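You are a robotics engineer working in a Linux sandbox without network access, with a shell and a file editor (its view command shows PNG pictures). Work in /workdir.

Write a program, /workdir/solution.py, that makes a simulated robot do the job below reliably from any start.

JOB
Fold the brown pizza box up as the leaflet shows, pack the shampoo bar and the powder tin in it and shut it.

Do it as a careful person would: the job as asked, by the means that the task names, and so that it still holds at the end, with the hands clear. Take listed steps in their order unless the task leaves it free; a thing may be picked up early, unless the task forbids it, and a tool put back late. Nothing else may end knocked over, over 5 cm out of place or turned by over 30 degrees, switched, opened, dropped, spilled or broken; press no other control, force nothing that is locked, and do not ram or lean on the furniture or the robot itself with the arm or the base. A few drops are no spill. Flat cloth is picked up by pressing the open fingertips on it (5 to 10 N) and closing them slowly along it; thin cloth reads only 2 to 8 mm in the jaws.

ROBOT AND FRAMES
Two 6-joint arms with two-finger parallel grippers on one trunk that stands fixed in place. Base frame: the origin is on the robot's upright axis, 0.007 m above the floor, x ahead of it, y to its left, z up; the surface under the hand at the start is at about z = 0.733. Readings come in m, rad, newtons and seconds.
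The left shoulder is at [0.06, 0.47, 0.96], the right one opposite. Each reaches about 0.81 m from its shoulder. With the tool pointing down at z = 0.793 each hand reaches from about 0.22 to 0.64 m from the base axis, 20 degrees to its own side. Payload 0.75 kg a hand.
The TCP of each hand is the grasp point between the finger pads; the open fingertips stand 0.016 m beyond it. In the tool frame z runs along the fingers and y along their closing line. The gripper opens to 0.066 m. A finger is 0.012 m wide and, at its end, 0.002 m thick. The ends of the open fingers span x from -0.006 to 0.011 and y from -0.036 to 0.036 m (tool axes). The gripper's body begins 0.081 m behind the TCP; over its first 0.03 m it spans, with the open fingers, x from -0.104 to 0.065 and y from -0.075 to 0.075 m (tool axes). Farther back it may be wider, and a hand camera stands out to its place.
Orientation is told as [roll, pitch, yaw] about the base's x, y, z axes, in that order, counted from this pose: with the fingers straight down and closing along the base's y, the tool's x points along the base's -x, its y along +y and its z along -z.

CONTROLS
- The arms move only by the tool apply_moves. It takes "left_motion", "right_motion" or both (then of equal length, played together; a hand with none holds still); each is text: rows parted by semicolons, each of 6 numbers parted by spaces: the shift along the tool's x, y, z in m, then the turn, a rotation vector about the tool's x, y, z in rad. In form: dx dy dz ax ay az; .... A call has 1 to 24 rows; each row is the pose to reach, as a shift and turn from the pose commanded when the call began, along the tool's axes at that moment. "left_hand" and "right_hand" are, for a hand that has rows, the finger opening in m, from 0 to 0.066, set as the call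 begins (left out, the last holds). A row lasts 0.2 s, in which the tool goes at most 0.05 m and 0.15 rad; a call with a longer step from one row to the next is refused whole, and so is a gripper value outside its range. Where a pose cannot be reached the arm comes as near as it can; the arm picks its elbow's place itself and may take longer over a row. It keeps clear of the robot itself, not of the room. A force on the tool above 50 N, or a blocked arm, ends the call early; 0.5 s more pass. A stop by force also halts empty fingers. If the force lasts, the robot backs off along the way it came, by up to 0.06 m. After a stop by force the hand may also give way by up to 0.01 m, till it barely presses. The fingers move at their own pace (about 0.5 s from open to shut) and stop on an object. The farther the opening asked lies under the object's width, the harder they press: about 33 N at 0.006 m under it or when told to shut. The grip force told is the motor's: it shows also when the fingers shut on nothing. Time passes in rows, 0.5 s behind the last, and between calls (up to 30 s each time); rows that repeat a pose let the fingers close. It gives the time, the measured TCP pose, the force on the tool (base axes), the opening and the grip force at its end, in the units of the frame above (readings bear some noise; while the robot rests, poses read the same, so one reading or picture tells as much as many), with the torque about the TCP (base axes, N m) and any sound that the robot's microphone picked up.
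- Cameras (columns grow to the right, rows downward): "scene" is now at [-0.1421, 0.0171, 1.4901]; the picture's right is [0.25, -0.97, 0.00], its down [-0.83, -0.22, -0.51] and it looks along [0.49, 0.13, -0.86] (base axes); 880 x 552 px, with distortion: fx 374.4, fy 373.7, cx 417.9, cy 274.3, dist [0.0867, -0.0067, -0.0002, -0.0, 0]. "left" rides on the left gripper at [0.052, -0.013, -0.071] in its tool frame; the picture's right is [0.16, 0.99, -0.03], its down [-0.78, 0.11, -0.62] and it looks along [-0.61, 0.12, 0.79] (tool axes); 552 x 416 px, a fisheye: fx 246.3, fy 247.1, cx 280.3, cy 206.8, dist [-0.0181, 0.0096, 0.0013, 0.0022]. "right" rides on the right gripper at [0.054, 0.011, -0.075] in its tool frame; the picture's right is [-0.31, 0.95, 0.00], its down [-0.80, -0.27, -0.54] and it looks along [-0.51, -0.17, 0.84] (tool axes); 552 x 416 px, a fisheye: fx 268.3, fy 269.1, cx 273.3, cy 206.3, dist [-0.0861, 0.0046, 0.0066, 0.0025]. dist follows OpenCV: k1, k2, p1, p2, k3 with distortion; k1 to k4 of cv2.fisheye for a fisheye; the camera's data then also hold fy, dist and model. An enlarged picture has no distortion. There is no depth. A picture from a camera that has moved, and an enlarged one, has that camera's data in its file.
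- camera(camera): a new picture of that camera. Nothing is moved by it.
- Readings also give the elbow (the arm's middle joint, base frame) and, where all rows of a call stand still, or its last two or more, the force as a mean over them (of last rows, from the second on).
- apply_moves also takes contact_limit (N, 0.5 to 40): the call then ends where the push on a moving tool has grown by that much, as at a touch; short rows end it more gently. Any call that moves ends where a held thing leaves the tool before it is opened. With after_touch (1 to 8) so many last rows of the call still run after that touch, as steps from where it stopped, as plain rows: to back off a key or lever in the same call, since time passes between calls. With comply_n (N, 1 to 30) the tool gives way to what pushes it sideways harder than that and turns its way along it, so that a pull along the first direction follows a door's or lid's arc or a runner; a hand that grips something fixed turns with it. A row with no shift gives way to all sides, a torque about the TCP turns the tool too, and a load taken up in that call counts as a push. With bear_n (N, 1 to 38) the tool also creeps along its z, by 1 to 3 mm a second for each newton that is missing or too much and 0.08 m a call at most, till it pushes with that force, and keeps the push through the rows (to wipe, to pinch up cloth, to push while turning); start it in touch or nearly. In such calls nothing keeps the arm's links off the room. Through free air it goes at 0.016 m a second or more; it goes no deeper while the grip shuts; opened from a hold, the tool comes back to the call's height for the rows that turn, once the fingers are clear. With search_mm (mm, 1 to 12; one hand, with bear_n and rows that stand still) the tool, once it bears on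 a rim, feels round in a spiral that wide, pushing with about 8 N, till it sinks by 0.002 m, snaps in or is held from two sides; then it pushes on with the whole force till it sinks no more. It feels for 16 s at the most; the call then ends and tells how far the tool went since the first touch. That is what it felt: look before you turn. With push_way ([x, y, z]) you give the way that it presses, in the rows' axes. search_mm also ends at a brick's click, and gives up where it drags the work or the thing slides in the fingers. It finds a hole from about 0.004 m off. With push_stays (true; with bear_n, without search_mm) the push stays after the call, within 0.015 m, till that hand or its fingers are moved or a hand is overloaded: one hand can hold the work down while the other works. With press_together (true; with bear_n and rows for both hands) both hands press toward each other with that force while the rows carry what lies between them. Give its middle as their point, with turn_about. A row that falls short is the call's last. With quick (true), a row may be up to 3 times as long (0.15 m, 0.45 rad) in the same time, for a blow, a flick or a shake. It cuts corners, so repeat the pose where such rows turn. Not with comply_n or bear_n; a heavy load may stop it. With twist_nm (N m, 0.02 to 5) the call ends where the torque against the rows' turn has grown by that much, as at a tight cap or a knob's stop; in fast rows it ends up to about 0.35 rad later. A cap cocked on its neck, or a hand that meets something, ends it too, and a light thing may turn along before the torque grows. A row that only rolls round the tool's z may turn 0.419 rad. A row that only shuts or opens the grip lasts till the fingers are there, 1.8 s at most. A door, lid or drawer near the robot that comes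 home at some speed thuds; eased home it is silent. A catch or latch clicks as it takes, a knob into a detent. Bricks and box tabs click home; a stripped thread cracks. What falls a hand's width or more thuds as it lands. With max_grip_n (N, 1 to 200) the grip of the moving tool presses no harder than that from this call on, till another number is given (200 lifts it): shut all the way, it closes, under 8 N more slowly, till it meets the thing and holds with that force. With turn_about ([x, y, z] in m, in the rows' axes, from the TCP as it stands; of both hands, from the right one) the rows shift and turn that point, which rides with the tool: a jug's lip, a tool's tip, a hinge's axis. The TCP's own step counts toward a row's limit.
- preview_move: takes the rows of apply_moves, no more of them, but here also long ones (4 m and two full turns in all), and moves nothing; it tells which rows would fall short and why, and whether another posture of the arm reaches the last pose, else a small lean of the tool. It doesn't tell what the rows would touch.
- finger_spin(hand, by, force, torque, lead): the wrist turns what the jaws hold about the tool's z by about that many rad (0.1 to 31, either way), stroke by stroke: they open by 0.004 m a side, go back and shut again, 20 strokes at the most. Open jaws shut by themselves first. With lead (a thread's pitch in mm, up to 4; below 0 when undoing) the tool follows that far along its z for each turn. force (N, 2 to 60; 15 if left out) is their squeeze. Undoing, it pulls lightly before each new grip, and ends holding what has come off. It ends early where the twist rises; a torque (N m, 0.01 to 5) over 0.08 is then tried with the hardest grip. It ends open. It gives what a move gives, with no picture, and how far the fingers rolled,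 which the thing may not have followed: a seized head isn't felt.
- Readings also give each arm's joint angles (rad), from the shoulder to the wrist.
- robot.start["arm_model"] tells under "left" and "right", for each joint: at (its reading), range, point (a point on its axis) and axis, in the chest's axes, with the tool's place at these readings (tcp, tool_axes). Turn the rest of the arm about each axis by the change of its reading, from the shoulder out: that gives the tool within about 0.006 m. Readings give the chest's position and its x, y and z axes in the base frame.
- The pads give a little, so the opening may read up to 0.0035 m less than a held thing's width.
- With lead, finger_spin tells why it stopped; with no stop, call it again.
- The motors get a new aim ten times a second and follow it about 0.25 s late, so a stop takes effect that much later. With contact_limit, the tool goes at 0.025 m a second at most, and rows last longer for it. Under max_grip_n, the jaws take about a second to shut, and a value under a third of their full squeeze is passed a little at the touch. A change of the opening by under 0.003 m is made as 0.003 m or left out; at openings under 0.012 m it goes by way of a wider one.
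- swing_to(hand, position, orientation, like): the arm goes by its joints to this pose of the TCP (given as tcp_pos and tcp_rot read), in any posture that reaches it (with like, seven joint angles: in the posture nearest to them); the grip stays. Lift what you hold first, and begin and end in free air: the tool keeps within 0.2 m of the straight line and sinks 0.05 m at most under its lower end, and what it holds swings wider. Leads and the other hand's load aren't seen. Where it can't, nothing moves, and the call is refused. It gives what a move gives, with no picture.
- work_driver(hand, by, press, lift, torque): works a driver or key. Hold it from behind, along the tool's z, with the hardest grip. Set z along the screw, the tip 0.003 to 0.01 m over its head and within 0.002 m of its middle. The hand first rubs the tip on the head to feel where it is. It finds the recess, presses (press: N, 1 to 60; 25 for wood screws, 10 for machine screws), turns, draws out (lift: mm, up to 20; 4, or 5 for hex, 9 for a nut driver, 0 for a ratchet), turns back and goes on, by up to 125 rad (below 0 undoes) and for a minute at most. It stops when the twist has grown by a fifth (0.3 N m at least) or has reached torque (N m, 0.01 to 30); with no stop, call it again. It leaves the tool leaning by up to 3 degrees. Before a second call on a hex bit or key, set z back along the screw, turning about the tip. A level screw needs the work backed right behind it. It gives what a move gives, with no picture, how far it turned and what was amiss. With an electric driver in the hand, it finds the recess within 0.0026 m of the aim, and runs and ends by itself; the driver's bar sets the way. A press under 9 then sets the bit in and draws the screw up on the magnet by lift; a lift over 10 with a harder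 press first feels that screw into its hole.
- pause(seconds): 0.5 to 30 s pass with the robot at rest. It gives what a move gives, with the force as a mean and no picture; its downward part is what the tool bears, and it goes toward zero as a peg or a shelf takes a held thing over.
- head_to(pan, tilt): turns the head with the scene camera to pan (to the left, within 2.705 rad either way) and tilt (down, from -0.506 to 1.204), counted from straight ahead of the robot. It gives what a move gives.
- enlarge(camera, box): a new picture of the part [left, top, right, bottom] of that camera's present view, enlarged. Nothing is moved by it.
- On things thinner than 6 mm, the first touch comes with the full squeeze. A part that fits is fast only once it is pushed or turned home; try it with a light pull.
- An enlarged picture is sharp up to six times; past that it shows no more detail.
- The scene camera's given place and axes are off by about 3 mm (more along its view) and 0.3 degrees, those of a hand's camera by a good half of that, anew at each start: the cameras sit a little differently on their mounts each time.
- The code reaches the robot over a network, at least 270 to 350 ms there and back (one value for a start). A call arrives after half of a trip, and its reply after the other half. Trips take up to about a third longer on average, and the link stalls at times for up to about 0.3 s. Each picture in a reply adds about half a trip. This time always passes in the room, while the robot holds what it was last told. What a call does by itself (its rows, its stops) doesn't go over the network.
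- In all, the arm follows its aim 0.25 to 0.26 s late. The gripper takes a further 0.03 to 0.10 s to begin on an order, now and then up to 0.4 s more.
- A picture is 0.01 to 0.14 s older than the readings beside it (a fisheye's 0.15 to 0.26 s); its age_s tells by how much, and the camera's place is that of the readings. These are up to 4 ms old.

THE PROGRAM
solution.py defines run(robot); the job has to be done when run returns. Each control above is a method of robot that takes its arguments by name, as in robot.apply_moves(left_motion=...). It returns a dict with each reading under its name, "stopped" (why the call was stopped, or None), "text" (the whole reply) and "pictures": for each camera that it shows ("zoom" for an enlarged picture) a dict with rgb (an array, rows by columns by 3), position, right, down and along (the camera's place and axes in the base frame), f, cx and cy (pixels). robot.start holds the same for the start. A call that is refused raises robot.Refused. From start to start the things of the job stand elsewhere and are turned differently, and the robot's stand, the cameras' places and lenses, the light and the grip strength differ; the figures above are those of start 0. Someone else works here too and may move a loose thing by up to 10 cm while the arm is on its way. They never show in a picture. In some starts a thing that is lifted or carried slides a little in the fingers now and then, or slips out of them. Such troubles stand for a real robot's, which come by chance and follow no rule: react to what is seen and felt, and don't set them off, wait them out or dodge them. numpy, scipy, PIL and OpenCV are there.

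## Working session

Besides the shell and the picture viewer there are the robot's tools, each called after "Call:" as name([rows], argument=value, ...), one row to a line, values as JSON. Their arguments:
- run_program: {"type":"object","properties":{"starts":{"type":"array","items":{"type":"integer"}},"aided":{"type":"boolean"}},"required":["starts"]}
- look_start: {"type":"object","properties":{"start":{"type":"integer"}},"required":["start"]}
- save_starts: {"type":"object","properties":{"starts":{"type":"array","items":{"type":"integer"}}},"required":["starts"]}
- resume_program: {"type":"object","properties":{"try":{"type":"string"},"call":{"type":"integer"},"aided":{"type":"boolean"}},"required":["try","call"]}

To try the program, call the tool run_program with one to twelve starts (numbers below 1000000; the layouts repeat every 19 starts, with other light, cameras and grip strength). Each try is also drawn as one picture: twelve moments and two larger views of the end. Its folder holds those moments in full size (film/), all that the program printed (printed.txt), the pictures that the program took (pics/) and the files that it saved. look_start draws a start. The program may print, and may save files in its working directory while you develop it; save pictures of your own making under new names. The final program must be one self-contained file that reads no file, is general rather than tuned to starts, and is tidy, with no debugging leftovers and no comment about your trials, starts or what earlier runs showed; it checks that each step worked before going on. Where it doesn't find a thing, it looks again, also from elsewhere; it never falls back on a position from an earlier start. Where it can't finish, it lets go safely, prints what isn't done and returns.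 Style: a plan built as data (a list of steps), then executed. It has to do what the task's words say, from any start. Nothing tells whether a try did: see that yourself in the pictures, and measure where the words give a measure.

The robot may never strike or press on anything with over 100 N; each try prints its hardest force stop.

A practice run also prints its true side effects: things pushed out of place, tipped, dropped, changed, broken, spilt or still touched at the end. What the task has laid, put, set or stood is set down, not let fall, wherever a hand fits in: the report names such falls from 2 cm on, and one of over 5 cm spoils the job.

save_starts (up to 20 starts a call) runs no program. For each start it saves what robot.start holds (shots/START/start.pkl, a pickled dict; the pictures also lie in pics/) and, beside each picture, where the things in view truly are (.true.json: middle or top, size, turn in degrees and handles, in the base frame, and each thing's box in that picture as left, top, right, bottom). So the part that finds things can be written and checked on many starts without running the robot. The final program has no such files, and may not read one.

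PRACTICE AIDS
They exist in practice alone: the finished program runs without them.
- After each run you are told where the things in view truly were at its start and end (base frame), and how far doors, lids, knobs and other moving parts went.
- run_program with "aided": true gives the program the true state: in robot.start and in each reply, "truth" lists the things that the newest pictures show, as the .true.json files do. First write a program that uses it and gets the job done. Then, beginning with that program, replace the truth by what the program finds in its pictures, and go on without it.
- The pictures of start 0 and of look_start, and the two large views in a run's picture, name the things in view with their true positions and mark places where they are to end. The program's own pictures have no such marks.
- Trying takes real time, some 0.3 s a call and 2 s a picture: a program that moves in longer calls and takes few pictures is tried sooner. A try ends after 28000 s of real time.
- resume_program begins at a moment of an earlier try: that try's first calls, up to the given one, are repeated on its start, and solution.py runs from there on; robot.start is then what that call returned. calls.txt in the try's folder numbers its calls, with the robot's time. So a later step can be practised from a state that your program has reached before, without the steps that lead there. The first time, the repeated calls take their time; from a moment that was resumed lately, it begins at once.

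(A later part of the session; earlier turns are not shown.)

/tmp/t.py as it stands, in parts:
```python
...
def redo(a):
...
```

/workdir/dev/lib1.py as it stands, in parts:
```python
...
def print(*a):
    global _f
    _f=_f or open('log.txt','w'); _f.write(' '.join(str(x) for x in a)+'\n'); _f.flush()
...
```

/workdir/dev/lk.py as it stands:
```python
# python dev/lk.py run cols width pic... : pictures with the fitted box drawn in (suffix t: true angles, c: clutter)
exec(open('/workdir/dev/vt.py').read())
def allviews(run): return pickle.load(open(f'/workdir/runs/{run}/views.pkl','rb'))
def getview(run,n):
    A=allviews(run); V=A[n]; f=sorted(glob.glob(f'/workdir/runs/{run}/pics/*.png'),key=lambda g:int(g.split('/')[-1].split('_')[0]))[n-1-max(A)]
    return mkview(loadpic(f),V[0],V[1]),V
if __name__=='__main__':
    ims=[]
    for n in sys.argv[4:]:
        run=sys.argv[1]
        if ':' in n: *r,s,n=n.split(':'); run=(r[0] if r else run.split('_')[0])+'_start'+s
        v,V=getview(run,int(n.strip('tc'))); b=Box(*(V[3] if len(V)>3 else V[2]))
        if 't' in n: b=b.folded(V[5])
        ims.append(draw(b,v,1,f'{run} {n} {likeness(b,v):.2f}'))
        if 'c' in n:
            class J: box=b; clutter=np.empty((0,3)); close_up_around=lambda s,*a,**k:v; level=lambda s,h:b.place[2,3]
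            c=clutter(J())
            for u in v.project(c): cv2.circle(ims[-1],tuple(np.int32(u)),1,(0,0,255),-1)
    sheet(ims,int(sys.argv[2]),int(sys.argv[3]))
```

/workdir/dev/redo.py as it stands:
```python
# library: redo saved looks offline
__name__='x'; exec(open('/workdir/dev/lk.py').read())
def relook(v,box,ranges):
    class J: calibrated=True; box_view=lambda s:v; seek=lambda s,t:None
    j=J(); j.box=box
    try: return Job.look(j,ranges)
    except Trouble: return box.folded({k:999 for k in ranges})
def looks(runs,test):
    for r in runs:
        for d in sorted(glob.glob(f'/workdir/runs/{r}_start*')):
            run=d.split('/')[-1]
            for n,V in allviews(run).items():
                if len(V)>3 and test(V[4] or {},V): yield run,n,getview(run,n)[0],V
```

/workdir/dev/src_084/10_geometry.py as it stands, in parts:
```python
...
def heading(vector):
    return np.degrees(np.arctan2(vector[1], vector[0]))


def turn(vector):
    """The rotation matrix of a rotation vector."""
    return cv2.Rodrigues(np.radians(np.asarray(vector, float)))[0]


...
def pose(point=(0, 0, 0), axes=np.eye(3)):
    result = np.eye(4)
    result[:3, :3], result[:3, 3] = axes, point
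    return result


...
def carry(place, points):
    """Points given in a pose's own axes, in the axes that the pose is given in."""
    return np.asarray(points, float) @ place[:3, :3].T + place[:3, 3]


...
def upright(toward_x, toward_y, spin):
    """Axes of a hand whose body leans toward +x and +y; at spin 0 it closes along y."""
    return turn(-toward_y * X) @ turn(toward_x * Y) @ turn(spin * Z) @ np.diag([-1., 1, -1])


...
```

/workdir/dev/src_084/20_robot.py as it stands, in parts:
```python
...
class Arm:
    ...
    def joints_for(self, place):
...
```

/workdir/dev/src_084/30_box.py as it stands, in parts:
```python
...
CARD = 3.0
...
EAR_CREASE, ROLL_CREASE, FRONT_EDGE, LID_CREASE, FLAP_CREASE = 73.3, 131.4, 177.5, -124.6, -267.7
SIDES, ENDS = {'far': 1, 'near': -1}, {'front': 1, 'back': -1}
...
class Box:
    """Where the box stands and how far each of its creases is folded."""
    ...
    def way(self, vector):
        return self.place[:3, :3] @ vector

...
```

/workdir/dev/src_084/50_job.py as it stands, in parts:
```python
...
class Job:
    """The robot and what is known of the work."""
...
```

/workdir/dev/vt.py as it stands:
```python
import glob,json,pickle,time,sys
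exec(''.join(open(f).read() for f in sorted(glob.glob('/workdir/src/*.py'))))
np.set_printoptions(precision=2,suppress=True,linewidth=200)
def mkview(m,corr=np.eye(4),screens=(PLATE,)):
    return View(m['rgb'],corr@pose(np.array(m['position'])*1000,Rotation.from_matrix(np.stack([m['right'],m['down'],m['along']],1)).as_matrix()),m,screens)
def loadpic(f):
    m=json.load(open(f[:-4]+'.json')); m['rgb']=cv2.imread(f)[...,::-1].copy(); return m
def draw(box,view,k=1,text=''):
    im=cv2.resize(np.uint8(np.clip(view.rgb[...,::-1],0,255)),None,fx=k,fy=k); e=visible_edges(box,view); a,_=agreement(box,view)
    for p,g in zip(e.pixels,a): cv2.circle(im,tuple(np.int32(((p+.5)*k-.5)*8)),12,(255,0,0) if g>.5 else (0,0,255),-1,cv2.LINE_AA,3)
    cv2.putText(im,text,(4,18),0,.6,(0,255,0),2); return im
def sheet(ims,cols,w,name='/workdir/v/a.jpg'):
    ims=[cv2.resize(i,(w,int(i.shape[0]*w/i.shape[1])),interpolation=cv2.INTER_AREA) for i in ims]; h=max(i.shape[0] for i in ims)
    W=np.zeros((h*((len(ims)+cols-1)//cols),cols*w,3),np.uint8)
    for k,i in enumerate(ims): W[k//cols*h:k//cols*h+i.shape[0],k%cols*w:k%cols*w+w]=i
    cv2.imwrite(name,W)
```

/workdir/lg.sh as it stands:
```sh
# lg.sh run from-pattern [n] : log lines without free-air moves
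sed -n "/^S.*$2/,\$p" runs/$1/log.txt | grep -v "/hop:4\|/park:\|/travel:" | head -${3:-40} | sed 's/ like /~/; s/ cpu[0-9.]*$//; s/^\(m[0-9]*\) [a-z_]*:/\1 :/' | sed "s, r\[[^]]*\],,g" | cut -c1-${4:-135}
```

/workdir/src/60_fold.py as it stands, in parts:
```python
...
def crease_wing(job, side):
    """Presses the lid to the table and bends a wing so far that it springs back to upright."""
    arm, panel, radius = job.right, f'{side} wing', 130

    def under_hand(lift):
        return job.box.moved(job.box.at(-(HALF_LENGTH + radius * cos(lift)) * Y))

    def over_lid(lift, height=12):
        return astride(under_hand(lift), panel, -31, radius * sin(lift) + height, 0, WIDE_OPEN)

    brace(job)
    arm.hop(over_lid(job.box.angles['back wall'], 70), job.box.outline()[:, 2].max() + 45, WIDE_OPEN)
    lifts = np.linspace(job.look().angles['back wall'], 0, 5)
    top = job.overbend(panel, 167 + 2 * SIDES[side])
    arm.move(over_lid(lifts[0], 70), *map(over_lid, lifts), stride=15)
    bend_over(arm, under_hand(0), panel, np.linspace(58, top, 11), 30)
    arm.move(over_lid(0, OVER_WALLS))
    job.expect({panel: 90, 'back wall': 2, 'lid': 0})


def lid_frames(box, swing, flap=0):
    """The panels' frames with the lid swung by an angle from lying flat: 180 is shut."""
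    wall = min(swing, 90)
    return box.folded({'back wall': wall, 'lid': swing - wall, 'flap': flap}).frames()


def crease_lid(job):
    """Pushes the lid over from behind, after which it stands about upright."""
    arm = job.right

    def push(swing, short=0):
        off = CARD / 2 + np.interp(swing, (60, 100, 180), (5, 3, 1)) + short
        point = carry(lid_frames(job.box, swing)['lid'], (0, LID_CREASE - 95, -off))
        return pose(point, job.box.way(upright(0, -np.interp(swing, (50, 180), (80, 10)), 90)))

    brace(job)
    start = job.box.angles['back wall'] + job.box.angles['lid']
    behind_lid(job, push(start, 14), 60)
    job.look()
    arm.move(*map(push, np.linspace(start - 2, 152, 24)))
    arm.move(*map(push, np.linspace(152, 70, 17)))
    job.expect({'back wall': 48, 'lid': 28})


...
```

```bash
cd /workdir && cat src/10_geometry.py | sed -n 1,123p; cat dev/dry2.py | head -50
```

```text
"""Folds the pizza box, packs the shampoo bar and the powder tin in it and shuts it.

Lengths are in mm, forces in N and angles in degrees; only the arms' joint angles are in rad.
A pose is a 4 x 4 matrix. The job is the list PLAN at the end, which run() works through.
"""
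import contextlib
import copy
import itertools
import re
from collections import ChainMap, namedtuple

import cv2
import numpy as np
from scipy.ndimage import map_coordinates
from scipy.optimize import least_squares
from scipy.signal import fftconvolve
from scipy.spatial import cKDTree
from scipy.spatial.transform import Rotation


class Trouble(Exception):
    """The step in hand cannot go on as planned."""


# ------------------------------------------------------------------------------------ geometry

X, Y, Z = np.eye(3)


def sin(angle):
    return np.sin(np.radians(angle))


def cos(angle):
    return np.cos(np.radians(angle))


def unit(vector):
    return vector / np.maximum(np.linalg.norm(vector, axis=-1, keepdims=True), 1e-9)


def heading(vector):
    return np.degrees(np.arctan2(vector[1], vector[0]))


def turn(vector):
    """The rotation matrix of a rotation vector."""
    return cv2.Rodrigues(np.radians(np.asarray(vector, float)))[0]


def turn_of(axes):
    """The rotation vector of a rotation matrix or a pose."""
    return Rotation.from_matrix(axes[:3, :3]).as_rotvec(degrees=True)


def pose(point=(0, 0, 0), axes=np.eye(3)):
    result = np.eye(4)
    result[:3, :3], result[:3, 3] = axes, point
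    return result


def inverse(place):
    return pose(-place[:3, :3].T @ place[:3, 3], place[:3, :3].T)


def carry(place, points):
    """Points given in a pose's own axes, in the axes that the pose is given in."""
    return np.asarray(points, float) @ place[:3, :3].T + place[:3, 3]


def swung(point, vector):
    """The motion that turns things about a point."""
    return pose(point, turn(vector)) @ pose(-np.asarray(point, float))


def shifted(place, by):
    return pose(by) @ place


def with_axes(place, other):
    return pose(place[:3, 3], other[:3, :3])


def nudge(numbers):
    """The pose of three shifts and a rotation vector."""
    return pose(numbers[:3], turn(numbers[3:6]))


def difference(start, end):
    """The shift and rotation vector from one pose to another, in the axes of the first."""
    change = inverse(start) @ end
    return np.r_[change[:3, 3], turn_of(change)]


def subdivided(paths, stride, swivel, least=1):
    """Paths of equal length, cut into steps that are short enough in all of them."""
    result = [[] for _ in paths]
    for index in range(len(paths[0]) - 1):
        changes = np.array([difference(path[index], path[index + 1]) for path in paths])
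        sizes = np.linalg.norm(changes.reshape(-1, 2, 3), axis=2) / (stride, swivel)
        count = max(least, int(np.ceil(sizes.max())))
        for rows, path, change in zip(result, paths, changes):
            rows += [path[index] @ nudge(change * k / count) for k in range(1, count + 1)]
    return result


def upright(toward_x, toward_y, spin):
    """Axes of a hand whose body leans toward +x and +y; at spin 0 it closes along y."""
    return turn(-toward_y * X) @ turn(toward_x * Y) @ turn(spin * Z) @ np.diag([-1., 1, -1])


def leaning(azimuth, lean, spin=0):
    """Axes of a hand whose body leans toward an azimuth; at spin 0 its camera is underneath."""
    return turn(azimuth * Z) @ upright(lean, 0, spin + 180)


def pointing(along, closing):
    """Axes of a hand from the way of its fingers and their closing line."""
    along = unit(np.asarray(along, float))
    closing = unit(closing - along * np.dot(closing, along))
    return np.stack([np.cross(closing, along), closing, along], axis=1)


exec(open('/workdir/dev/vt.py').read())
import traceback,os
# kinematic dry run: python dev/dry2.py "flat x,y,yaw" "roll" "pack" [z]
JOINT_STIFFNESS=JOINT_STIFFNESS*1e6
OUT=[]; ROLL=[]
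class Fake:
    class Refused(Exception): pass
    start=pickle.load(open('/workdir/shots/4/start.pkl','rb'))
    def pause(s,**k): return {}
g=np.stack(np.meshgrid(*[np.linspace(0,1,4)]*3),-1).reshape(-1,3); BODY=np.concatenate([np.array(a)+(np.array(c)-a)*g for a,c in HAND_BODY])
def gap(P,blocks): return np.linalg.norm(np.maximum(0,np.maximum(blocks[0]-P[:,None],P[:,None]-blocks[1])),axis=2).min()
def dry(stands,z=736,easel=None,steps=None):
    job=Job(Fake()); W={a:66 for a in job.arms}; M={}; P={s:pose((x,y,z),turn(a*Z)) for s,(x,y,a) in zip((SIDE_STAND,EAR_STAND,ROLLING_STAND,WING_STAND,PACKING_STAND),stands)}; Q={}
    job.box=Box(P[SIDE_STAND]); job.look=lambda r={},**k:(job.expect({n:35 for n in r if "side" in n and job.n>8 and job.box.angles[n]<5}),job.box)[1]; globals()['stand_place']=lambda j,s:P[s]; job.link.clicks=2; globals()["clutter"]=lambda j:np.zeros((0,3))
    def low(k,v):
        if v<M.get(k,(999,))[0]:
            f=sys._getframe()
            while f and f.f_code is not step.action.__code__: f=f.f_back
            M[k]=(v,f.f_lineno-f.f_code.co_firstlineno if f else 0)
    def play(*strokes,**kw):
        for row in zip(*subdivided([[s.arm.aim,*s.path] for s in strokes],20,6)):
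            N={a:a.aim for a in job.arms}; N.update({s.arm:T for s,T in zip(strokes,row)})
            for s in strokes:
                a=s.arm; T=N[a]; B=carry(T,BODY); n=a.name[0]; o=job.arms[a is job.left]
                low(n+'.reach',606-a.stretch(T)); low(n+'.table',B[:,2].min()-z+5); low(n+'.plate',gap(B,PLATE[1])); low('hands',gap(carry(inverse(N[o]),B),hand_blocks(W[o])))
                E=carry(inverse(job.box.place),np.r_[B,[T[:3,3]]]); E=E[E[:,2]<280]
                if len(E): k=(E[:,0]-.54*E[:,2]).argmax(); OUT.append((round(E[k,0]-.54*E[k,2]),round(E[k,1]),round(E[k,2])))
                if n=='r': ROLL.append(round(np.degrees(a.joints_for(T)[5])))
                if easel is not None:
                    E=carry(inverse(easel),B); low(n+'.easel',np.maximum(abs(E[:,1])-210,E[:,2]*cos(61.5)-E[:,0]*sin(61.5)).min())
        Link.play(job.link,*strokes,**kw)
    job.link.play=play
    def send(arms,orders,options):
        for a,o in zip(arms,orders):
            for T in o:
                a.command=T; n=a.name[0]; q=a.joints_for(T); low(n+'.sing',np.degrees(q[4])); low(n+'.jump',50-np.degrees(abs(q-Q.get(a,q)).max())); Q[a]=q
                for j in range(6): low(f'{n}.q{j}',np.degrees(min(q[j]-JOINT_LOW[j],JOINT_HIGH[j]-q[j]))*2)
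        for a in arms:
            T=a.pose_at(a.joints_for(a.command)+JOINT_SAG-a.lead)@inverse(TCP_TO_TIP); W[a]=options.get(a.name+'_hand',W[a]/1000)*1000; w=W[a]
            if w==0 and 'crease' in step.name and 'slide_box' not in str(traceback.extract_stack()): w=40
            if w==0 and 'curl' in step.name: w=48
            if w==0 and 'side' in step.name and job.n<12 and 'slide_box' not in str(traceback.extract_stack()): w=52
            w=w or (8 if 'lock' in step.name else 2)
            job.n+=1; job.link.reply={**job.link.reply,a.name+'_tcp_pos':T[:3,3]/1000,a.name+'_tcp_rot':Rotation.from_matrix(T[:3,:3]@upright(0,0,0)).as_euler('xyz'),a.name+'_gripper_width':w/1000}
        return len(orders[0])
    job.link.send=send; step=PLAN[0]; job.n=0
    for a in job.arms: a.park()
    for step in PLAN[2:]:
        if 'pack' in step.name or 'see that' in step.name: continue
        M.clear(); job.n=0; OUT.clear(); ROLL.clear()
```

```bash
cd /workdir && cat > /tmp/cl.py <<'E'
exec(open('/workdir/dev/vt.py').read())
class Fake:
    start=pickle.load(open('/workdir/shots/4/start.pkl','rb'))
job=Job(Fake()); arm=job.right
for x,y,a in ((357,-217,-10),(357,-217,0),(350,-260,-12),(356,-105,2),(350,-100,-9),(368,-45,3),(372,0,7),(372,0,-6)):
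    box=Box(pose((x,y,745),turn(a*Z)))
    for tx,spin,l0 in ((0,90,80),(0,80,80),(0,90,72),(-10,90,80)):
        o=[]
        for swing in (30,60,100,152):
            off = CARD / 2 + np.interp(swing, (60, 100, 180), (5, 3, 1))
            point = carry(lid_frames(box, swing)['lid'], (0, LID_CREASE - 95, -off))
            T=pose(point, box.way(upright(tx, -np.interp(swing, (50, 180), (l0, 10)), spin)))
            o.append(np.round(np.degrees(arm.joints_for(T)[3:])).astype(int))
        print((x,y,a),tx,spin,l0,*o)
E
python /tmp/cl.py
```

```text
(357, -217, -10) 0 90 80 [  64   83 -174] [  73   79 -163] [  75   53 -132] [ 34  34 -75]
(357, -217, -10) 0 80 80 [  64   83 -164] [  73   79 -153] [  75   53 -122] [ 34  34 -65]
(357, -217, -10) 0 90 72 [  64   76 -170] [  71   73 -157] [  69   50 -124] [ 31  35 -71]
(357, -217, -10) -10 90 80 [ 72  80 178] [  82   76 -171] [  89   44 -141] [ 27  21 -65]
(357, -217, 0) 0 90 80 [  60   89 -165] [  66   84 -157] [  66   61 -132] [ 35  40 -86]
(357, -217, 0) 0 80 80 [  60   89 -155] [  66   84 -147] [  66   61 -122] [ 35  40 -76]
(357, -217, 0) 0 90 72 [  58   82 -162] [  63   79 -152] [  61   58 -126] [ 32  40 -82]
(357, -217, 0) -10 90 80 [  67   85 -171] [  74   80 -163] [  77   52 -140] [ 35  26 -84]
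(350, -260, -12) 0 90 80 [  57   84 -173] [  65   81 -164] [  70   57 -135] [ 37  34 -81]
(350, -260, -12) 0 80 80 [  57   84 -163] [  65   81 -154] [  70   57 -125] [ 37  34 -71]
(350, -260, -12) 0 90 72 [  57   78 -170] [  63   76 -159] [  65   54 -127] [ 33  35 -77]
(350, -260, -12) -10 90 80 [  64   81 -180] [  73   78 -171] [  83   49 -142] [ 33  21 -74]
(356, -105, 2) 0 90 80 [  77   83 -167] [  83   76 -155] [  75   51 -124] [ 29  41 -69]
(356, -105, 2) 0 80 80 [  77   83 -156] [  83   76 -145] [  75   51 -114] [ 29  41 -59]
(356, -105, 2) 0 90 72 [  75   76 -162] [  79   70 -150] [  68   48 -116] [ 26  42 -66]
(356, -105, 2) -10 90 80 [  87   80 -174] [  94   73 -163] [  89   40 -134] [ 22  27 -60]
(350, -100, -9) 0 90 80 [ 89  80 178] [  98   72 -166] [  89   39 -126] [ 25  34 -54]
(350, -100, -9) 0 80 80 [  89   80 -172] [  98   72 -156] [  89   39 -116] [ 25  34 -44]
(350, -100, -9) 0 90 72 [  90   72 -176] [  95   64 -158] [  79   36 -115] [ 22  36 -50]
(350, -100, -9) -10 90 80 [101  82 169] [ 114   71 -175] [ 110   29 -142] [  8  24 -35]
(368, -45, 3) 0 90 80 [  86   81 -164] [  90   73 -152] [  75   47 -118] [ 25  45 -61]
(368, -45, 3) 0 80 80 [  86   81 -154] [  90   73 -142] [  75   47 -108] [ 25  45 -51]
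(368, -45, 3) 0 90 72 [  84   73 -159] [  86   66 -146] [  67   45 -109] [ 23  46 -59]
(368, -45, 3) -10 90 80 [  98   79 -172] [ 103   68 -160] [  89   36 -128] [ 16  32 -52]
(372, 0, 7) 0 90 80 [  88   80 -157] [  90   71 -146] [  71   48 -112] [ 24  51 -59]
(372, 0, 7) 0 80 80 [  88   80 -147] [  90   71 -136] [  71   48 -102] [ 24  51 -49]
(372, 0, 7) 0 90 72 [  85   72 -153] [  85   65 -140] [  63   47 -103] [ 21  52 -57]
(372, 0, 7) -10 90 80 [ 100   77 -166] [ 103   66 -155] [  83   36 -121] [ 15  37 -52]
(372, 0, -6) 0 90 80 [ 107   78 -173] [ 111   65 -159] [  85   34 -114] [ 19  44 -43]
(372, 0, -6) 0 80 80 [ 107   78 -163] [ 111   65 -148] [  85   34 -104] [ 19  44 -33]
(372, 0, -6) 0 90 72 [ 105   69 -168] [ 106   56 -151] [  72   33 -101] [ 17  46 -41]
(372, 0, -6) -10 90 80 [121  80 179] [ 128   63 -168] [ 104   23 -130] [  4  34 -29]
```

```bash
cd /workdir && python - <<'E'
import sys; sys.path.insert(0,'/workdir'); from ed import *
rep('''    """Pushes the lid over from behind, after which it stands about upright."""
    arm = job.right
''','''    """Pushes the lid over from behind, after which it stands about upright."""
    arm, spin = job.right, 90 + 1.4 * min(0, heading(job.box.way(X)))
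''',1)
rep('''(50, 180), (80, 10)), 90)))''','''(50, 180), (80, 10)), spin)))''',1)
rep("167 + 2 * SIDES[side]","169 + 4 * SIDES[side]",1)
E
grep -n -B6 -A3 STOP runs/084_start19/log.txt | cut -c1-220 | head -40; sh lg.sh 084_start36 "shut the lid" 60 200 | grep -v "ease_off\|open_wide\|settle"
```

```text
172-m194 raise_side:6/pry:15 r [-103.2 -0.3 3.2] e[1.4 -0.3 0.2] r[0.1 -0.3 0 ] w58.6 F[3 1 14] bw=0
173-m195 raise_side:6/pry:18 r [-100.6 -0.2 2.8] e[0.5 -0.2 -0.2] r[-0.2 -0.2 0.3] w52.5 F[-5 -4 14]
174-m196 raise_side:6/pry:21 r [-100.5 -0.3 2.8] e[0.8 -0.1 -0.2] r[-0.2 -0.2 0.3] w52.5 F[-2 0 12]
175-m197 raise_side:6/pry:22 r [-100.5 -0.2 2.8] e[0.7 0 -0.2] r[-0.2 -0.2 0.4] w52.3 F[-1 1 13]
176-m198 raise_side:6/pry:26 r [-94.4 0.2 19.1] e[0 0.4 -1.4] r[0.2 -0.5 0.5] w44.9 F[-11 -10 20] ns=64
177-m199 raise_side:6/pry:29 r [-95.6 2.3 16.6] e[-1.8 2.5 1.4] r[0.2 -0.2 0.6] w40.5 F[3 2 5] ns=52 box[418 -181 735 171]
178:m200 raise_side:6/pry:33 r [-94.4 2.9 17.1] e[-0.7 3.2 2 ] r[0.3 -0.8 0.6] w48.5 F[0 0 -1] ns=30 STOP stopped in row 2 (right hand): the force on the tool passed its limit at 50 N (the reading
179-m201 let_go:19/ease_off:2 r [-94.4 4.2 25.1] e[0 1.2 0.3] r[0.1 -0.2 -0 ] w48.5 F[5 3 -4]
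180-m202 let_go:19/open_wide:1 r [-94.5 4.2 25.7] e[-0.1 1.3 1 ] r[0.1 -0.3 0.1] w65.5 F[8 5 -5]
181-m203 let_go:19/draw_back:1 r [-66.7 2.6 89.4] e[1 -0.4 -2.7] r[0 0.2 -0.4] w65.5 F[-2 0 -5]
S738 t1439 shut the lid | [ 376. -125.  737.] -179.0 top=94 fs=90 ns=90 ffe=90 nfe=90 fbe=82 nbe=82 fw=89 roll=90 bw=90 lid=29 fwi=92 nwi=95 flap=57
L741 pic160 err[-7.5 -1.4 -0.9] ~0.80
m742 :22 r [1.8 -59.7 58.2] e[1.8 -3.2 4.4] w59.8 F[-1 -2 -3] fbe=90 nbe=90 bw=90 lid=57
m743 :23 l [-1.3 62.5 52.3] e[-1.3 -2.8 1.3] w66.0 F[-2 2 -1]
m744 :24 l [-0.6 80.4 54.7] e[-0.6 0.4 -3.3] w66.0 F[6 -6 -5] box[376 -123 737 -180]
m745 :26 l [0.5 118.3 120 ] e[0.5 -1.7 -5 ] w66.0 F[2 -3 -4]
L746 pic161 err[-8.2  1.9 -0.2] lid 60/57 flap 59/57~0.86
m747 :35 l [-7.2 72.8 115.9] e[-7.2 -0.6 -7.2] w66.0 F[-5 6 2]
m748 :36 l [-5.3 54.5 85 ] e[-5.3 -1.2 -4.1] w66.0 F[-5 9 3] bw=89 lid=62 flap=101 box[377 -126 737 -180]
m749 :37 l [-2.3 62.8 53 ] e[-2.3 1.5 -3.7] w66.0 F[-3 9 8] r [2.2 -55.3 48.3] e[2.2 -3.2 2.2] w59.6 F[-6 -9 6] bw=90 lid=81 flap=110
m750 :39 l [-2.2 89.8 63.2] e[-2.2 -0.2 -4.8] w66.0 F[5 -6 -4] flap=95 box[373 -119 737 -180]
m751 :40 r [-1.1 -52 46.7] e[-1.1 0.1 0.7] w60.0 F[0 1 4] bw=87 lid=86 flap=91
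m752 :41 l [-1.5 125.1 81.9] e[-1.5 0.1 -3.1] w66.0 F[4 -6 -4]
L753 pic162 err[-8.1  1.9 -0.5] flap 70/91~0.85
m755 :3/hop:5 l [-2.3 51.4 87.3] e[-2.3 1.4 -4.7] w66.0 F[-4 5 3]
m756 :4 l [0.4 49.9 56.5] e[0.4 -2.1 2.5] w66.0 F[-5 5 3] lid=91 flap=88
m757 :5 l [-0.1 53.9 47.5] e[-0.1 1.9 -6.5] w66.0 F[-1 1 8] lid=95 flap=85
m758 :7 r [4.3 -79.1 101.7] e[0.8 -1 -0.1] w59.8 F[6 4 -3]
m760 :9/clear_view:2 l [0.6 52.6 51.8] e[0.6 0.6 -2.2] w66.0 F[-2 -1 -4]
m761 :9/clear_view:2 l [1.3 52.2 80.5] e[1.3 0.2 0.5] w66.0 F[5 -6 -5]
m762 :9/clear_view:4 l [3 52.8 230.3] e[3 0.8 0.3] w66.0 F[0 -1 -3]
m763 :9/clear_view:5 l [-72.4 616.3 285.9] e[-1.7 -2.2 -1.7] w66.0 F[-3 -1 -2]
m764 :9/clear_view:4 r [4.1 -82 229 ] e[0.6 -3.8 -1 ] w59.8 F[0 0 -4]
m765 :9/clear_view:5 r [-63.7 -382.3 289.7] e[-2.4 -0.8 2.1] w59.8 F[2 0 0]
L767 pic163 err[-8.2  2.2 -0.3] lid 100/95 bw 83/88 flap 43/85~0.75
m768 :18/brace:3 l [1.1 63 76.2] e[1.1 -3 0.2] w66.0 F[-4 6 3]
m769 :18/brace:3 l [-1.7 63.4 79.5] e[-1.7 -2.6 3.5] w66.0 F[-4 5 1]
L770 pic164 err[-8.2  2.5 -0.3] ~0.76
m771 :18/brace:3 l [-2.2 63.1 52.9] e[-2.2 -2.9 1.9] w66.0 F[-4 4 5]
m772 :18/brace:3 l [-2.2 62.9 50.6] e[-2.2 -3.1 -0.4] w66.0 F[1 -4 19] box[372 -118 737 180]
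L775 pic165 err[-8.4  1.4 -0.7] ~0.79
m776 :22 r [0.3 -59.8 54.3] e[0.3 -3.2 0.6] w60.0 F[0 -2 -4]
m777 :23 l [-2.2 61.4 52.8] e[-2 -3.7 1.8] w66.0 F[-3 2 -2]
m778 :24 l [6.7 81.6 55.4] e[6.7 1.6 -2.6] w66.0 F[6 -6 -5]
m779 :26 l [5.2 120.6 124 ] e[5.2 0.6 -1 ] w66.0 F[0 -1 -4]
L780 pic166 err[-8.   1.4 -0.3] lid 99/95 flap 59/84~0.77
m781 :35 l [1.8 81.1 111.2] e[1.8 4 -2 ] w66.0 F[-5 6 2]
m782 :36 l [-7.1 54.2 77.8] e[-7.1 -3.8 -2.7] w66.0 F[-4 6 3]
m783 :37 l [-7.6 55.8 56.8] e[-7.6 -5.6 0.2] w66.0 F[0 -1 3] r [-5.7 -49.6 49.4] e[-5.7 4 0.1] w59.8 F[-2 -2 -2] box[372 -110 737 180]
m784 :39 l [3.2 90.7 66.3] e[3.2 0.7 -1.7] w66.0 F[5 -6 -4]
m785 :40 r [0.7 -56.9 48.9] e[0.7 -3.3 -0.3] w59.8 F[4 3 0]
m786 :41 l [3 125.3 81.3] e[3 0.3 -3.7] w66.0 F[5 -4 -4]
L787 pic167 err[-8.2  1.1 -1. ] flap 70/84~0.84
m789 :3/hop:5 l [0.9 52.2 88.6] e[0.9 2.2 -3.4] w66.0 F[-5 6 2]
m790 :4 l [1.3 51 55.9] e[1.3 -1 1.9] w66.0 F[-3 4 4]
m791 :5 l [0.9 54.7 47.2] e[0.9 2.7 -6.8] w65.9 F[-1 -2 6]
m792 :7 r [4.5 -92.6 101.8] e[2.3 -4 -0.3] w59.8 F[5 4 -3]
m794 :9/clear_view:2 l [2.5 52.1 54.5] e[2.5 0.1 0.5] w66.0 F[0 1 -5]
m795 :9/clear_view:2 l [3.2 52 80.3] e[3.2 0 0.3] w66.0 F[4 -6 -6]
m796 :9/clear_view:4 l [1.7 54.8 229 ] e[1.7 2.8 -1 ] w66.0 F[0 0 -5]
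m797 :9/clear_view:5 l [-72 609.1 283.9] e[2 -0.6 -3.7] w66.0 F[-2 -1 -2]
m798 :9/clear_view:4 r [1.5 -94 228.7] e[-0.7 -5.3 -1.3] w59.8 F[0 0 -4]
m799 :9/clear_view:5 r [-59.7 -390.7 285.1] e[-2.4 -0.7 -2.6] w59.8 F[1 1 -2]
L801 pic168 err[-8.2  1.2 -1. ] lid 100/95 bw 84/88 flap 67/84~0.90
S801 t1608 end | [ 372. -110.  737.] 180.0 top=95 fs=90 ns=90 ffe=90 nfe=90 fbe=89 nbe=89 fw=90 roll=90 bw=88 lid=95 fwi=92 nwi=94 flap=84 cpu 112
```

```bash
cd /workdir && grep "^L" runs/084_start36/log.txt | awk '{print $2,$3,$4,$5,$6}' | sed -n '1~8p' | tr '\n' ';'; python dev/lk.py 084_start36 3 620 163 166 168
```

```text
pic3 err[-3.7 -3.8 -0.2] like;pic31 err[-10.9 -0.7 -0.8] fs;pic40 err[-10.2 -0.9 -0.4] like;pic48 err[-10. -1.3 -0.7] ns;pic57 err[-9.5 -0.5 -0.9] like;pic66 err[-9.2 -0.8 -0.9] ffe;pic74 err[-9.2 -0. -0.6] like;pic82 err[-10. -0.7 -0.3] like;pic90 err[-8.4 -0.7 -0.8] bw;pic99 err[-8.4 -1.5 -0.4] like;pic108 err[-8.3 -1.6 -0.3] like;pic116 err[-8.2 -1.5 -1.1] like;pic124 err[-7.7 -1.6 -0.8] like;pic156 err[-7.5 -2. -0.9] like;pic164 err[-8.2 2.5 -0.3] like;
```

View /workdir/v/a.jpg

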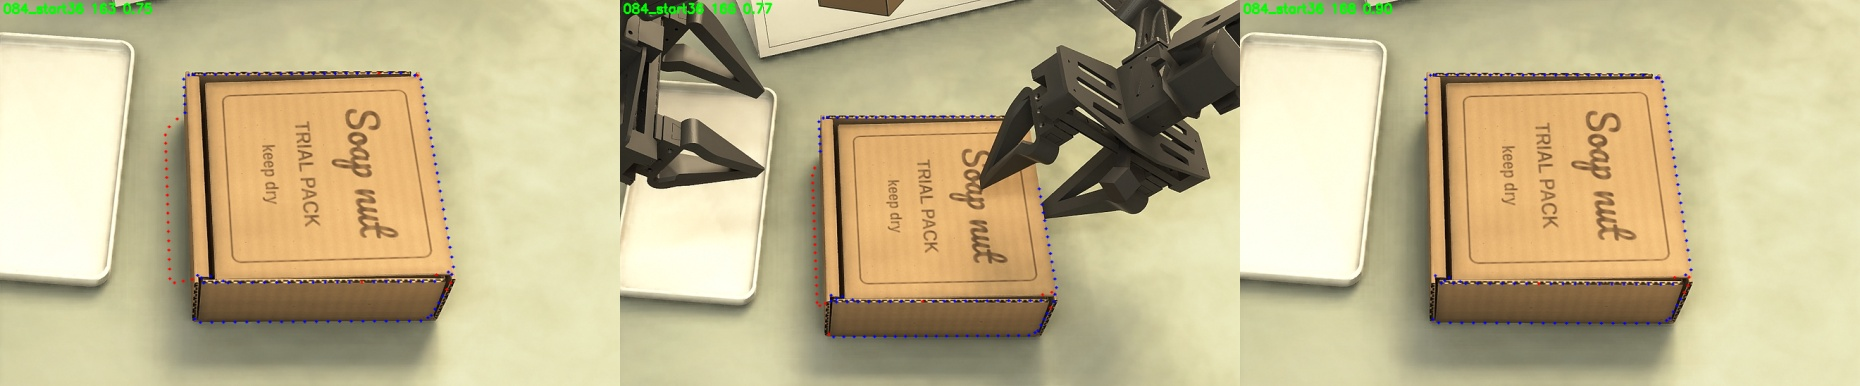

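```bash
cd /workdir && sed -n 75,203p src/40_vision.py
```

```text
        lens = {'f': drop[2] / grain, 'cx': column, 'cy': row}
        return View(rgb, pose(self.eye, np.stack([Y, X, -Z], axis=1)), lens, self.screens)


def visible_edges(box, view):
    """The outline points at which a brown face ends against a dark cut or the background.

    Where a cut shows against other card, `cuts` tells how many pixels wide it is.
    """
    frames = box.stack()
    eyes = np.einsum('pji,pj->pi', frames[:, :3, :3], view.eye - frames[:, :3, 3])
    sight = unit(eyes[EDGE_PANEL] - EDGE_POINT)
    flat = EDGE_POINT + np.sign(sight) * Z * CARD / 2
    points = box.edge_points(slice(None), np.array([
        flat, flat + 1.5 * EDGE_NORMAL, flat + np.cross(Z, EDGE_NORMAL), flat * (1, 1, -1)]))
    in_front, behind = box.first_hit(view.eye, np.vstack(points[:2])).reshape(2, -1)
    cut_shows = EDGE_IS_CUT & (np.sum(sight * EDGE_NORMAL, axis=1) > 0.25)
    chosen = np.flatnonzero((cut_shows | np.isinf(behind)) & (in_front > 0.998)
                            & (np.abs(sight[:, 2]) > 0.08))
    chosen = chosen[view.shows(points[0, chosen])]
    pixels, beyond, along, across = view.project(points[:, chosen])
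    normals = unit(along - pixels) @ [[0, 1], [-1, 0]]
    outward = np.where(cut_shows[chosen, None], across, beyond) - pixels
    widths = np.sum(outward * normals, axis=1)
    slant = np.sum(sight * np.cross(Z, EDGE_NORMAL), axis=1)[chosen]
    return Edges(chosen, flat[chosen], pixels, normals * np.sign(widths[:, None]),
                 np.sqrt(1 - slant ** 2), np.abs(widths) * np.isfinite(behind[chosen]))


def brown_drop(view, edges, offsets, span=1.2):
    """How much the brown falls off outward, at some offsets (pixels) from each edge point."""
    normals = edges.normals[:, None]
    pixels = (edges.pixels[:, None] + np.asarray(offsets)[:, None] * normals
              + np.multiply.outer((-3, -1, 1, 3), normals @ [[0, 1], [-1, 0]]))
    inside, outside = sample(view.brown, np.array([pixels - span * normals, pixels + span * normals]))
    return np.mean(inside - outside, axis=0)


def agreement(box, view):
    """How well the picture bears out each visible edge point (0 to 1), and those points.

    A face in shade hardly stands out from its cut, but the card beyond the cut does.
    """
    edges = visible_edges(box, view)
    beyond = edges._replace(pixels=edges.pixels + edges.cuts[:, None] * edges.normals,
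                            normals=-edges.normals * (edges.cuts[:, None] > 0))
    drops = np.hstack([brown_drop(view, side, (-1, 0, 1), span=2) for side in (edges, beyond)])
    return np.clip(drops.max(axis=1) / np.where(edges.cuts > 0, 0.065, 0.1), 0, 1), edges


def support(box, view, par=0.4):
    agree, edges = agreement(box, view)
    return (agree - np.where(edges.cuts > 0, 0.45, par)) @ edges.weights


def cover(box, view):
    """By what area the card outweighs the background within the box's silhouette."""
    inside = np.zeros(view.card.shape, np.uint8)
    for frame, (_, _, outline) in zip(box.stack(), PANELS.values()):
        corners = np.vstack([np.insert(outline, 2, z, axis=1) for z in (-CARD / 2, CARD / 2)])
        cv2.fillPoly(inside, [cv2.convexHull(np.int32(view.project(carry(frame, corners)) + 0.5))], 1)
    grain = np.linalg.norm(box.place[:3, 3] - view.eye) / view.lens['f']
    return view.card[inside > 0].sum() * grain ** 2


def likeness(box, view):
    agree, edges = agreement(box, view)
    return agree @ edges.weights / (edges.weights.sum() + 3)


def pulled(box, view, edges, targets, freedoms, creases, slack):
    """The box, changed so that its edges pass through the target pixels."""
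    def changed(numbers):
        motion = np.zeros(6)
        motion[list(freedoms)] = numbers[:len(freedoms)]
        angles = {name: box.angles[name] + by for name, by in zip(creases, numbers[len(freedoms):])}
        return box.moved(box.place @ nudge(motion)).folded(angles)

    def misses(numbers):
        pixels = view.project(changed(numbers).edge_points(edges.chosen, edges.flat))
        return np.r_[np.sum((pixels - targets) * edges.normals, axis=1) * edges.weights,
                     0.03 * numbers]

    start = np.zeros(len(freedoms) + len(creases))
    return changed(least_squares(misses, start, loss='cauchy', f_scale=slack, max_nfev=15).x)


def fitted(box, view, freedoms=SLIDING, creases=(), reaches=(20, 12, 6, 3)):
    """Draws the box onto the nearby edges of a picture, in rounds of shrinking reach (pixels)."""
    for reach in reaches:
        edges = visible_edges(box, view)
        offsets = np.linspace(-reach, reach, 49)
        drop = brown_drop(view, edges, offsets) * (1 - 0.3 * (offsets / max(reach, 12)) ** 2)
        best = offsets[drop.argmax(axis=1)]
        found = (drop.max(axis=1) > 0.035) & (np.abs(best) < reach)
        edges = Edges(*(part[found] for part in edges))
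        targets = edges.pixels + (best[found, None] + EDGE_BLEED) * edges.normals
        box = pulled(box, view, edges, targets, freedoms, creases, reach / 5)
    return box


def searched(box, view, turns, freedoms=SLIDING):
    """Looks for the box all over a picture, turned by each of some angles."""
    slope = -np.dstack(np.gradient(blurred(view.brown, 2))[::-1])
    slope /= np.linalg.norm(slope, axis=2, keepdims=True) + 0.015
    margin = view.size // 2
    slope = np.pad(slope, [(margin[1],) * 2, (margin[0],) * 2, (0, 0)])
    trials = []
    for angle in turns:
        turned = box.moved(box.at((0, 0, 0), turn(angle * Z)))
        edges = visible_edges(turned, view)
        stencil = np.zeros((*view.brown.shape, 2), np.float32)
        stencil[tuple(np.int32(edges.pixels.round()).T[::-1])] = edges.normals
        _, score, _, spot = cv2.minMaxLoc(cv2.matchTemplate(slope, stencil, cv2.TM_CCORR))
        trials.append((score, turned, edges, spot - margin))
    _, turned, edges, shift = max(trials, key=lambda trial: trial[0])
    return pulled(turned, view, edges, edges.pixels + shift, freedoms, (), 1000)


def scanned(box, view, crease, low, high):
    """The box with one crease at the angle, within limits, that suits the picture best."""
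    def merit(trial):
        surprise = min(abs(trial.angles[crease] - box.angles[crease]), 40)
        return support(trial, view, 0.7) + cover(trial, view) / 25 - surprise / 20

    angles = np.arange(low, high + 1, 1 if crease in ('back wall', 'lid', 'roll') else 2)
    return max(box, *(box.folded({crease: angle}) for angle in angles), key=merit)
```

```bash
cd /workdir && sed -n 1,74p src/40_vision.py; cat > /tmp/c1.py <<'E'
exec(open('/workdir/dev/redo.py').read())
ims=[]
for run,n in (('084_start36',163),('084_start36',112),('084_start36',66),('084_start8',133),('084_start19',100),('084_start24',100)):
    v,V=getview(run,n); ims.append(np.uint8(np.clip(v.rgb[...,::-1],0,255))); ims.append(cv2.cvtColor(np.uint8(np.clip(128+120*v.card,0,255)),cv2.COLOR_GRAY2BGR))
sheet(ims,4,440)
E
python /tmp/c1.py
```

```text
# ------------------------------------------------------------------------------ seeing the box

PLATE = (np.eye(4), np.array([[(-400, -700, 700)], [(179, 700, 834)]], float))
EDGE_BLEED = 0.55
SLIDING, LEVEL, FLOATING = (0, 1, 5), (0, 1, 2, 5), (0, 1, 2, 3, 4, 5)

Edges = namedtuple('Edges', 'chosen flat pixels normals weights cuts')


def sample(image, pixels):
    return map_coordinates(image, [pixels[..., 1], pixels[..., 0]], order=1, mode='nearest')


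def blurred(image, sigma):
    return cv2.GaussianBlur(image, (0, 0), sigma)


class View:
    """A picture with its camera's pose and lens, and the robot's blocks that stand in its way."""

    def __init__(self, rgb, place, lens, screens=()):
        self.rgb, self.place, self.lens, self.screens = np.float32(rgb), place, lens, screens
        self.eye, self.size = place[:3, 3], np.array(rgb.shape[1::-1])
        flute = np.ones((1 + 2 * int(lens['f'] / 650),) * 2)
        red, _, blue = cv2.split(blurred(cv2.morphologyEx(self.rgb, cv2.MORPH_OPEN, flute), 0.7))
        cast = np.percentile((red / (blue + 1))[red >= 0.5 * np.percentile(red, 90)], 25)
        self.brown = (red - cast * blue) / (blurred(cv2.dilate(red, np.ones((13, 13))), 4) + 25)
        lit = np.float32(red > 0.45 * np.percentile(red, 90))
        self.card = np.clip(4 * self.brown / np.percentile(self.brown, 92) - 2, -lit, 1)

    def moved(self, place, screens):
        """The same camera at another place, to tell what it would have in sight."""
        other = copy.copy(self)
        other.place, other.eye, other.screens = place, place[:3, 3], screens
        return other

    def project(self, points):
        x, y, z = np.moveaxis(carry(inverse(self.place), points), -1, 0)
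        radius, k = np.hypot(x, y) + 1e-9, self.lens.get('dist', (0, 0))
        if self.lens.get('model') == 'fisheye':
            slant = np.arctan2(radius, z)
        else:
            slant, k = radius / np.maximum(z, 1), k[:2]
        scale = slant * np.polyval([*k[::-1], 1], slant ** 2) / radius
        return np.stack([self.lens['cx'] + self.lens['f'] * scale * x,
                         self.lens['cy'] + self.lens.get('fy', self.lens['f']) * scale * y], -1)

    def onto_level(self, points, height):
        """Where the lines of sight through some points meet a level plane."""
        rays = points - self.eye
        return self.eye + rays * (height - self.eye[2]) / rays[..., 2:]

    def shows(self, points):
        """Which points lie within the picture and not behind the robot."""
        pixels = self.project(points)
        seen = ((pixels > 5) & (pixels < self.size - 6)).all(axis=1)
        if self.lens.get('model') == 'fisheye':
            seen &= np.linalg.norm(pixels - self.size / 2, axis=1) < 0.48 * self.size[0]
        for place, corners in self.screens:
            eye = carry(inverse(place), self.eye)
            shares = (corners - eye)[:, None] / (carry(inverse(place), points) - eye + 1e-9)[:, None]
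            enter, leave = shares.min(axis=0).max(axis=2), shares.max(axis=0).min(axis=2)
            seen &= ~((0 < enter) & (enter < np.minimum(leave, 1))).any(axis=1)
        return seen

    def from_above(self, centre, reach, grain):
        """The same sight as a map of a level plane, with x down its rows and y along them."""
        counts = np.int32(np.array(reach) / grain)
        grid = np.mgrid[-counts[0]:counts[0] + 1, -counts[1]:counts[1] + 1, :1][..., 0]
        pixels = np.float32(self.project(centre + grain * np.moveaxis(grid, 0, -1)))
        drop = self.eye - centre
        smooth = blurred(self.rgb, 0.35 * grain * self.lens['f'] / np.linalg.norm(drop))
        rgb = cv2.remap(smooth, pixels, None, cv2.INTER_LINEAR, borderMode=cv2.BORDER_REPLICATE)
        row, column = counts + drop[:2] / grain
```

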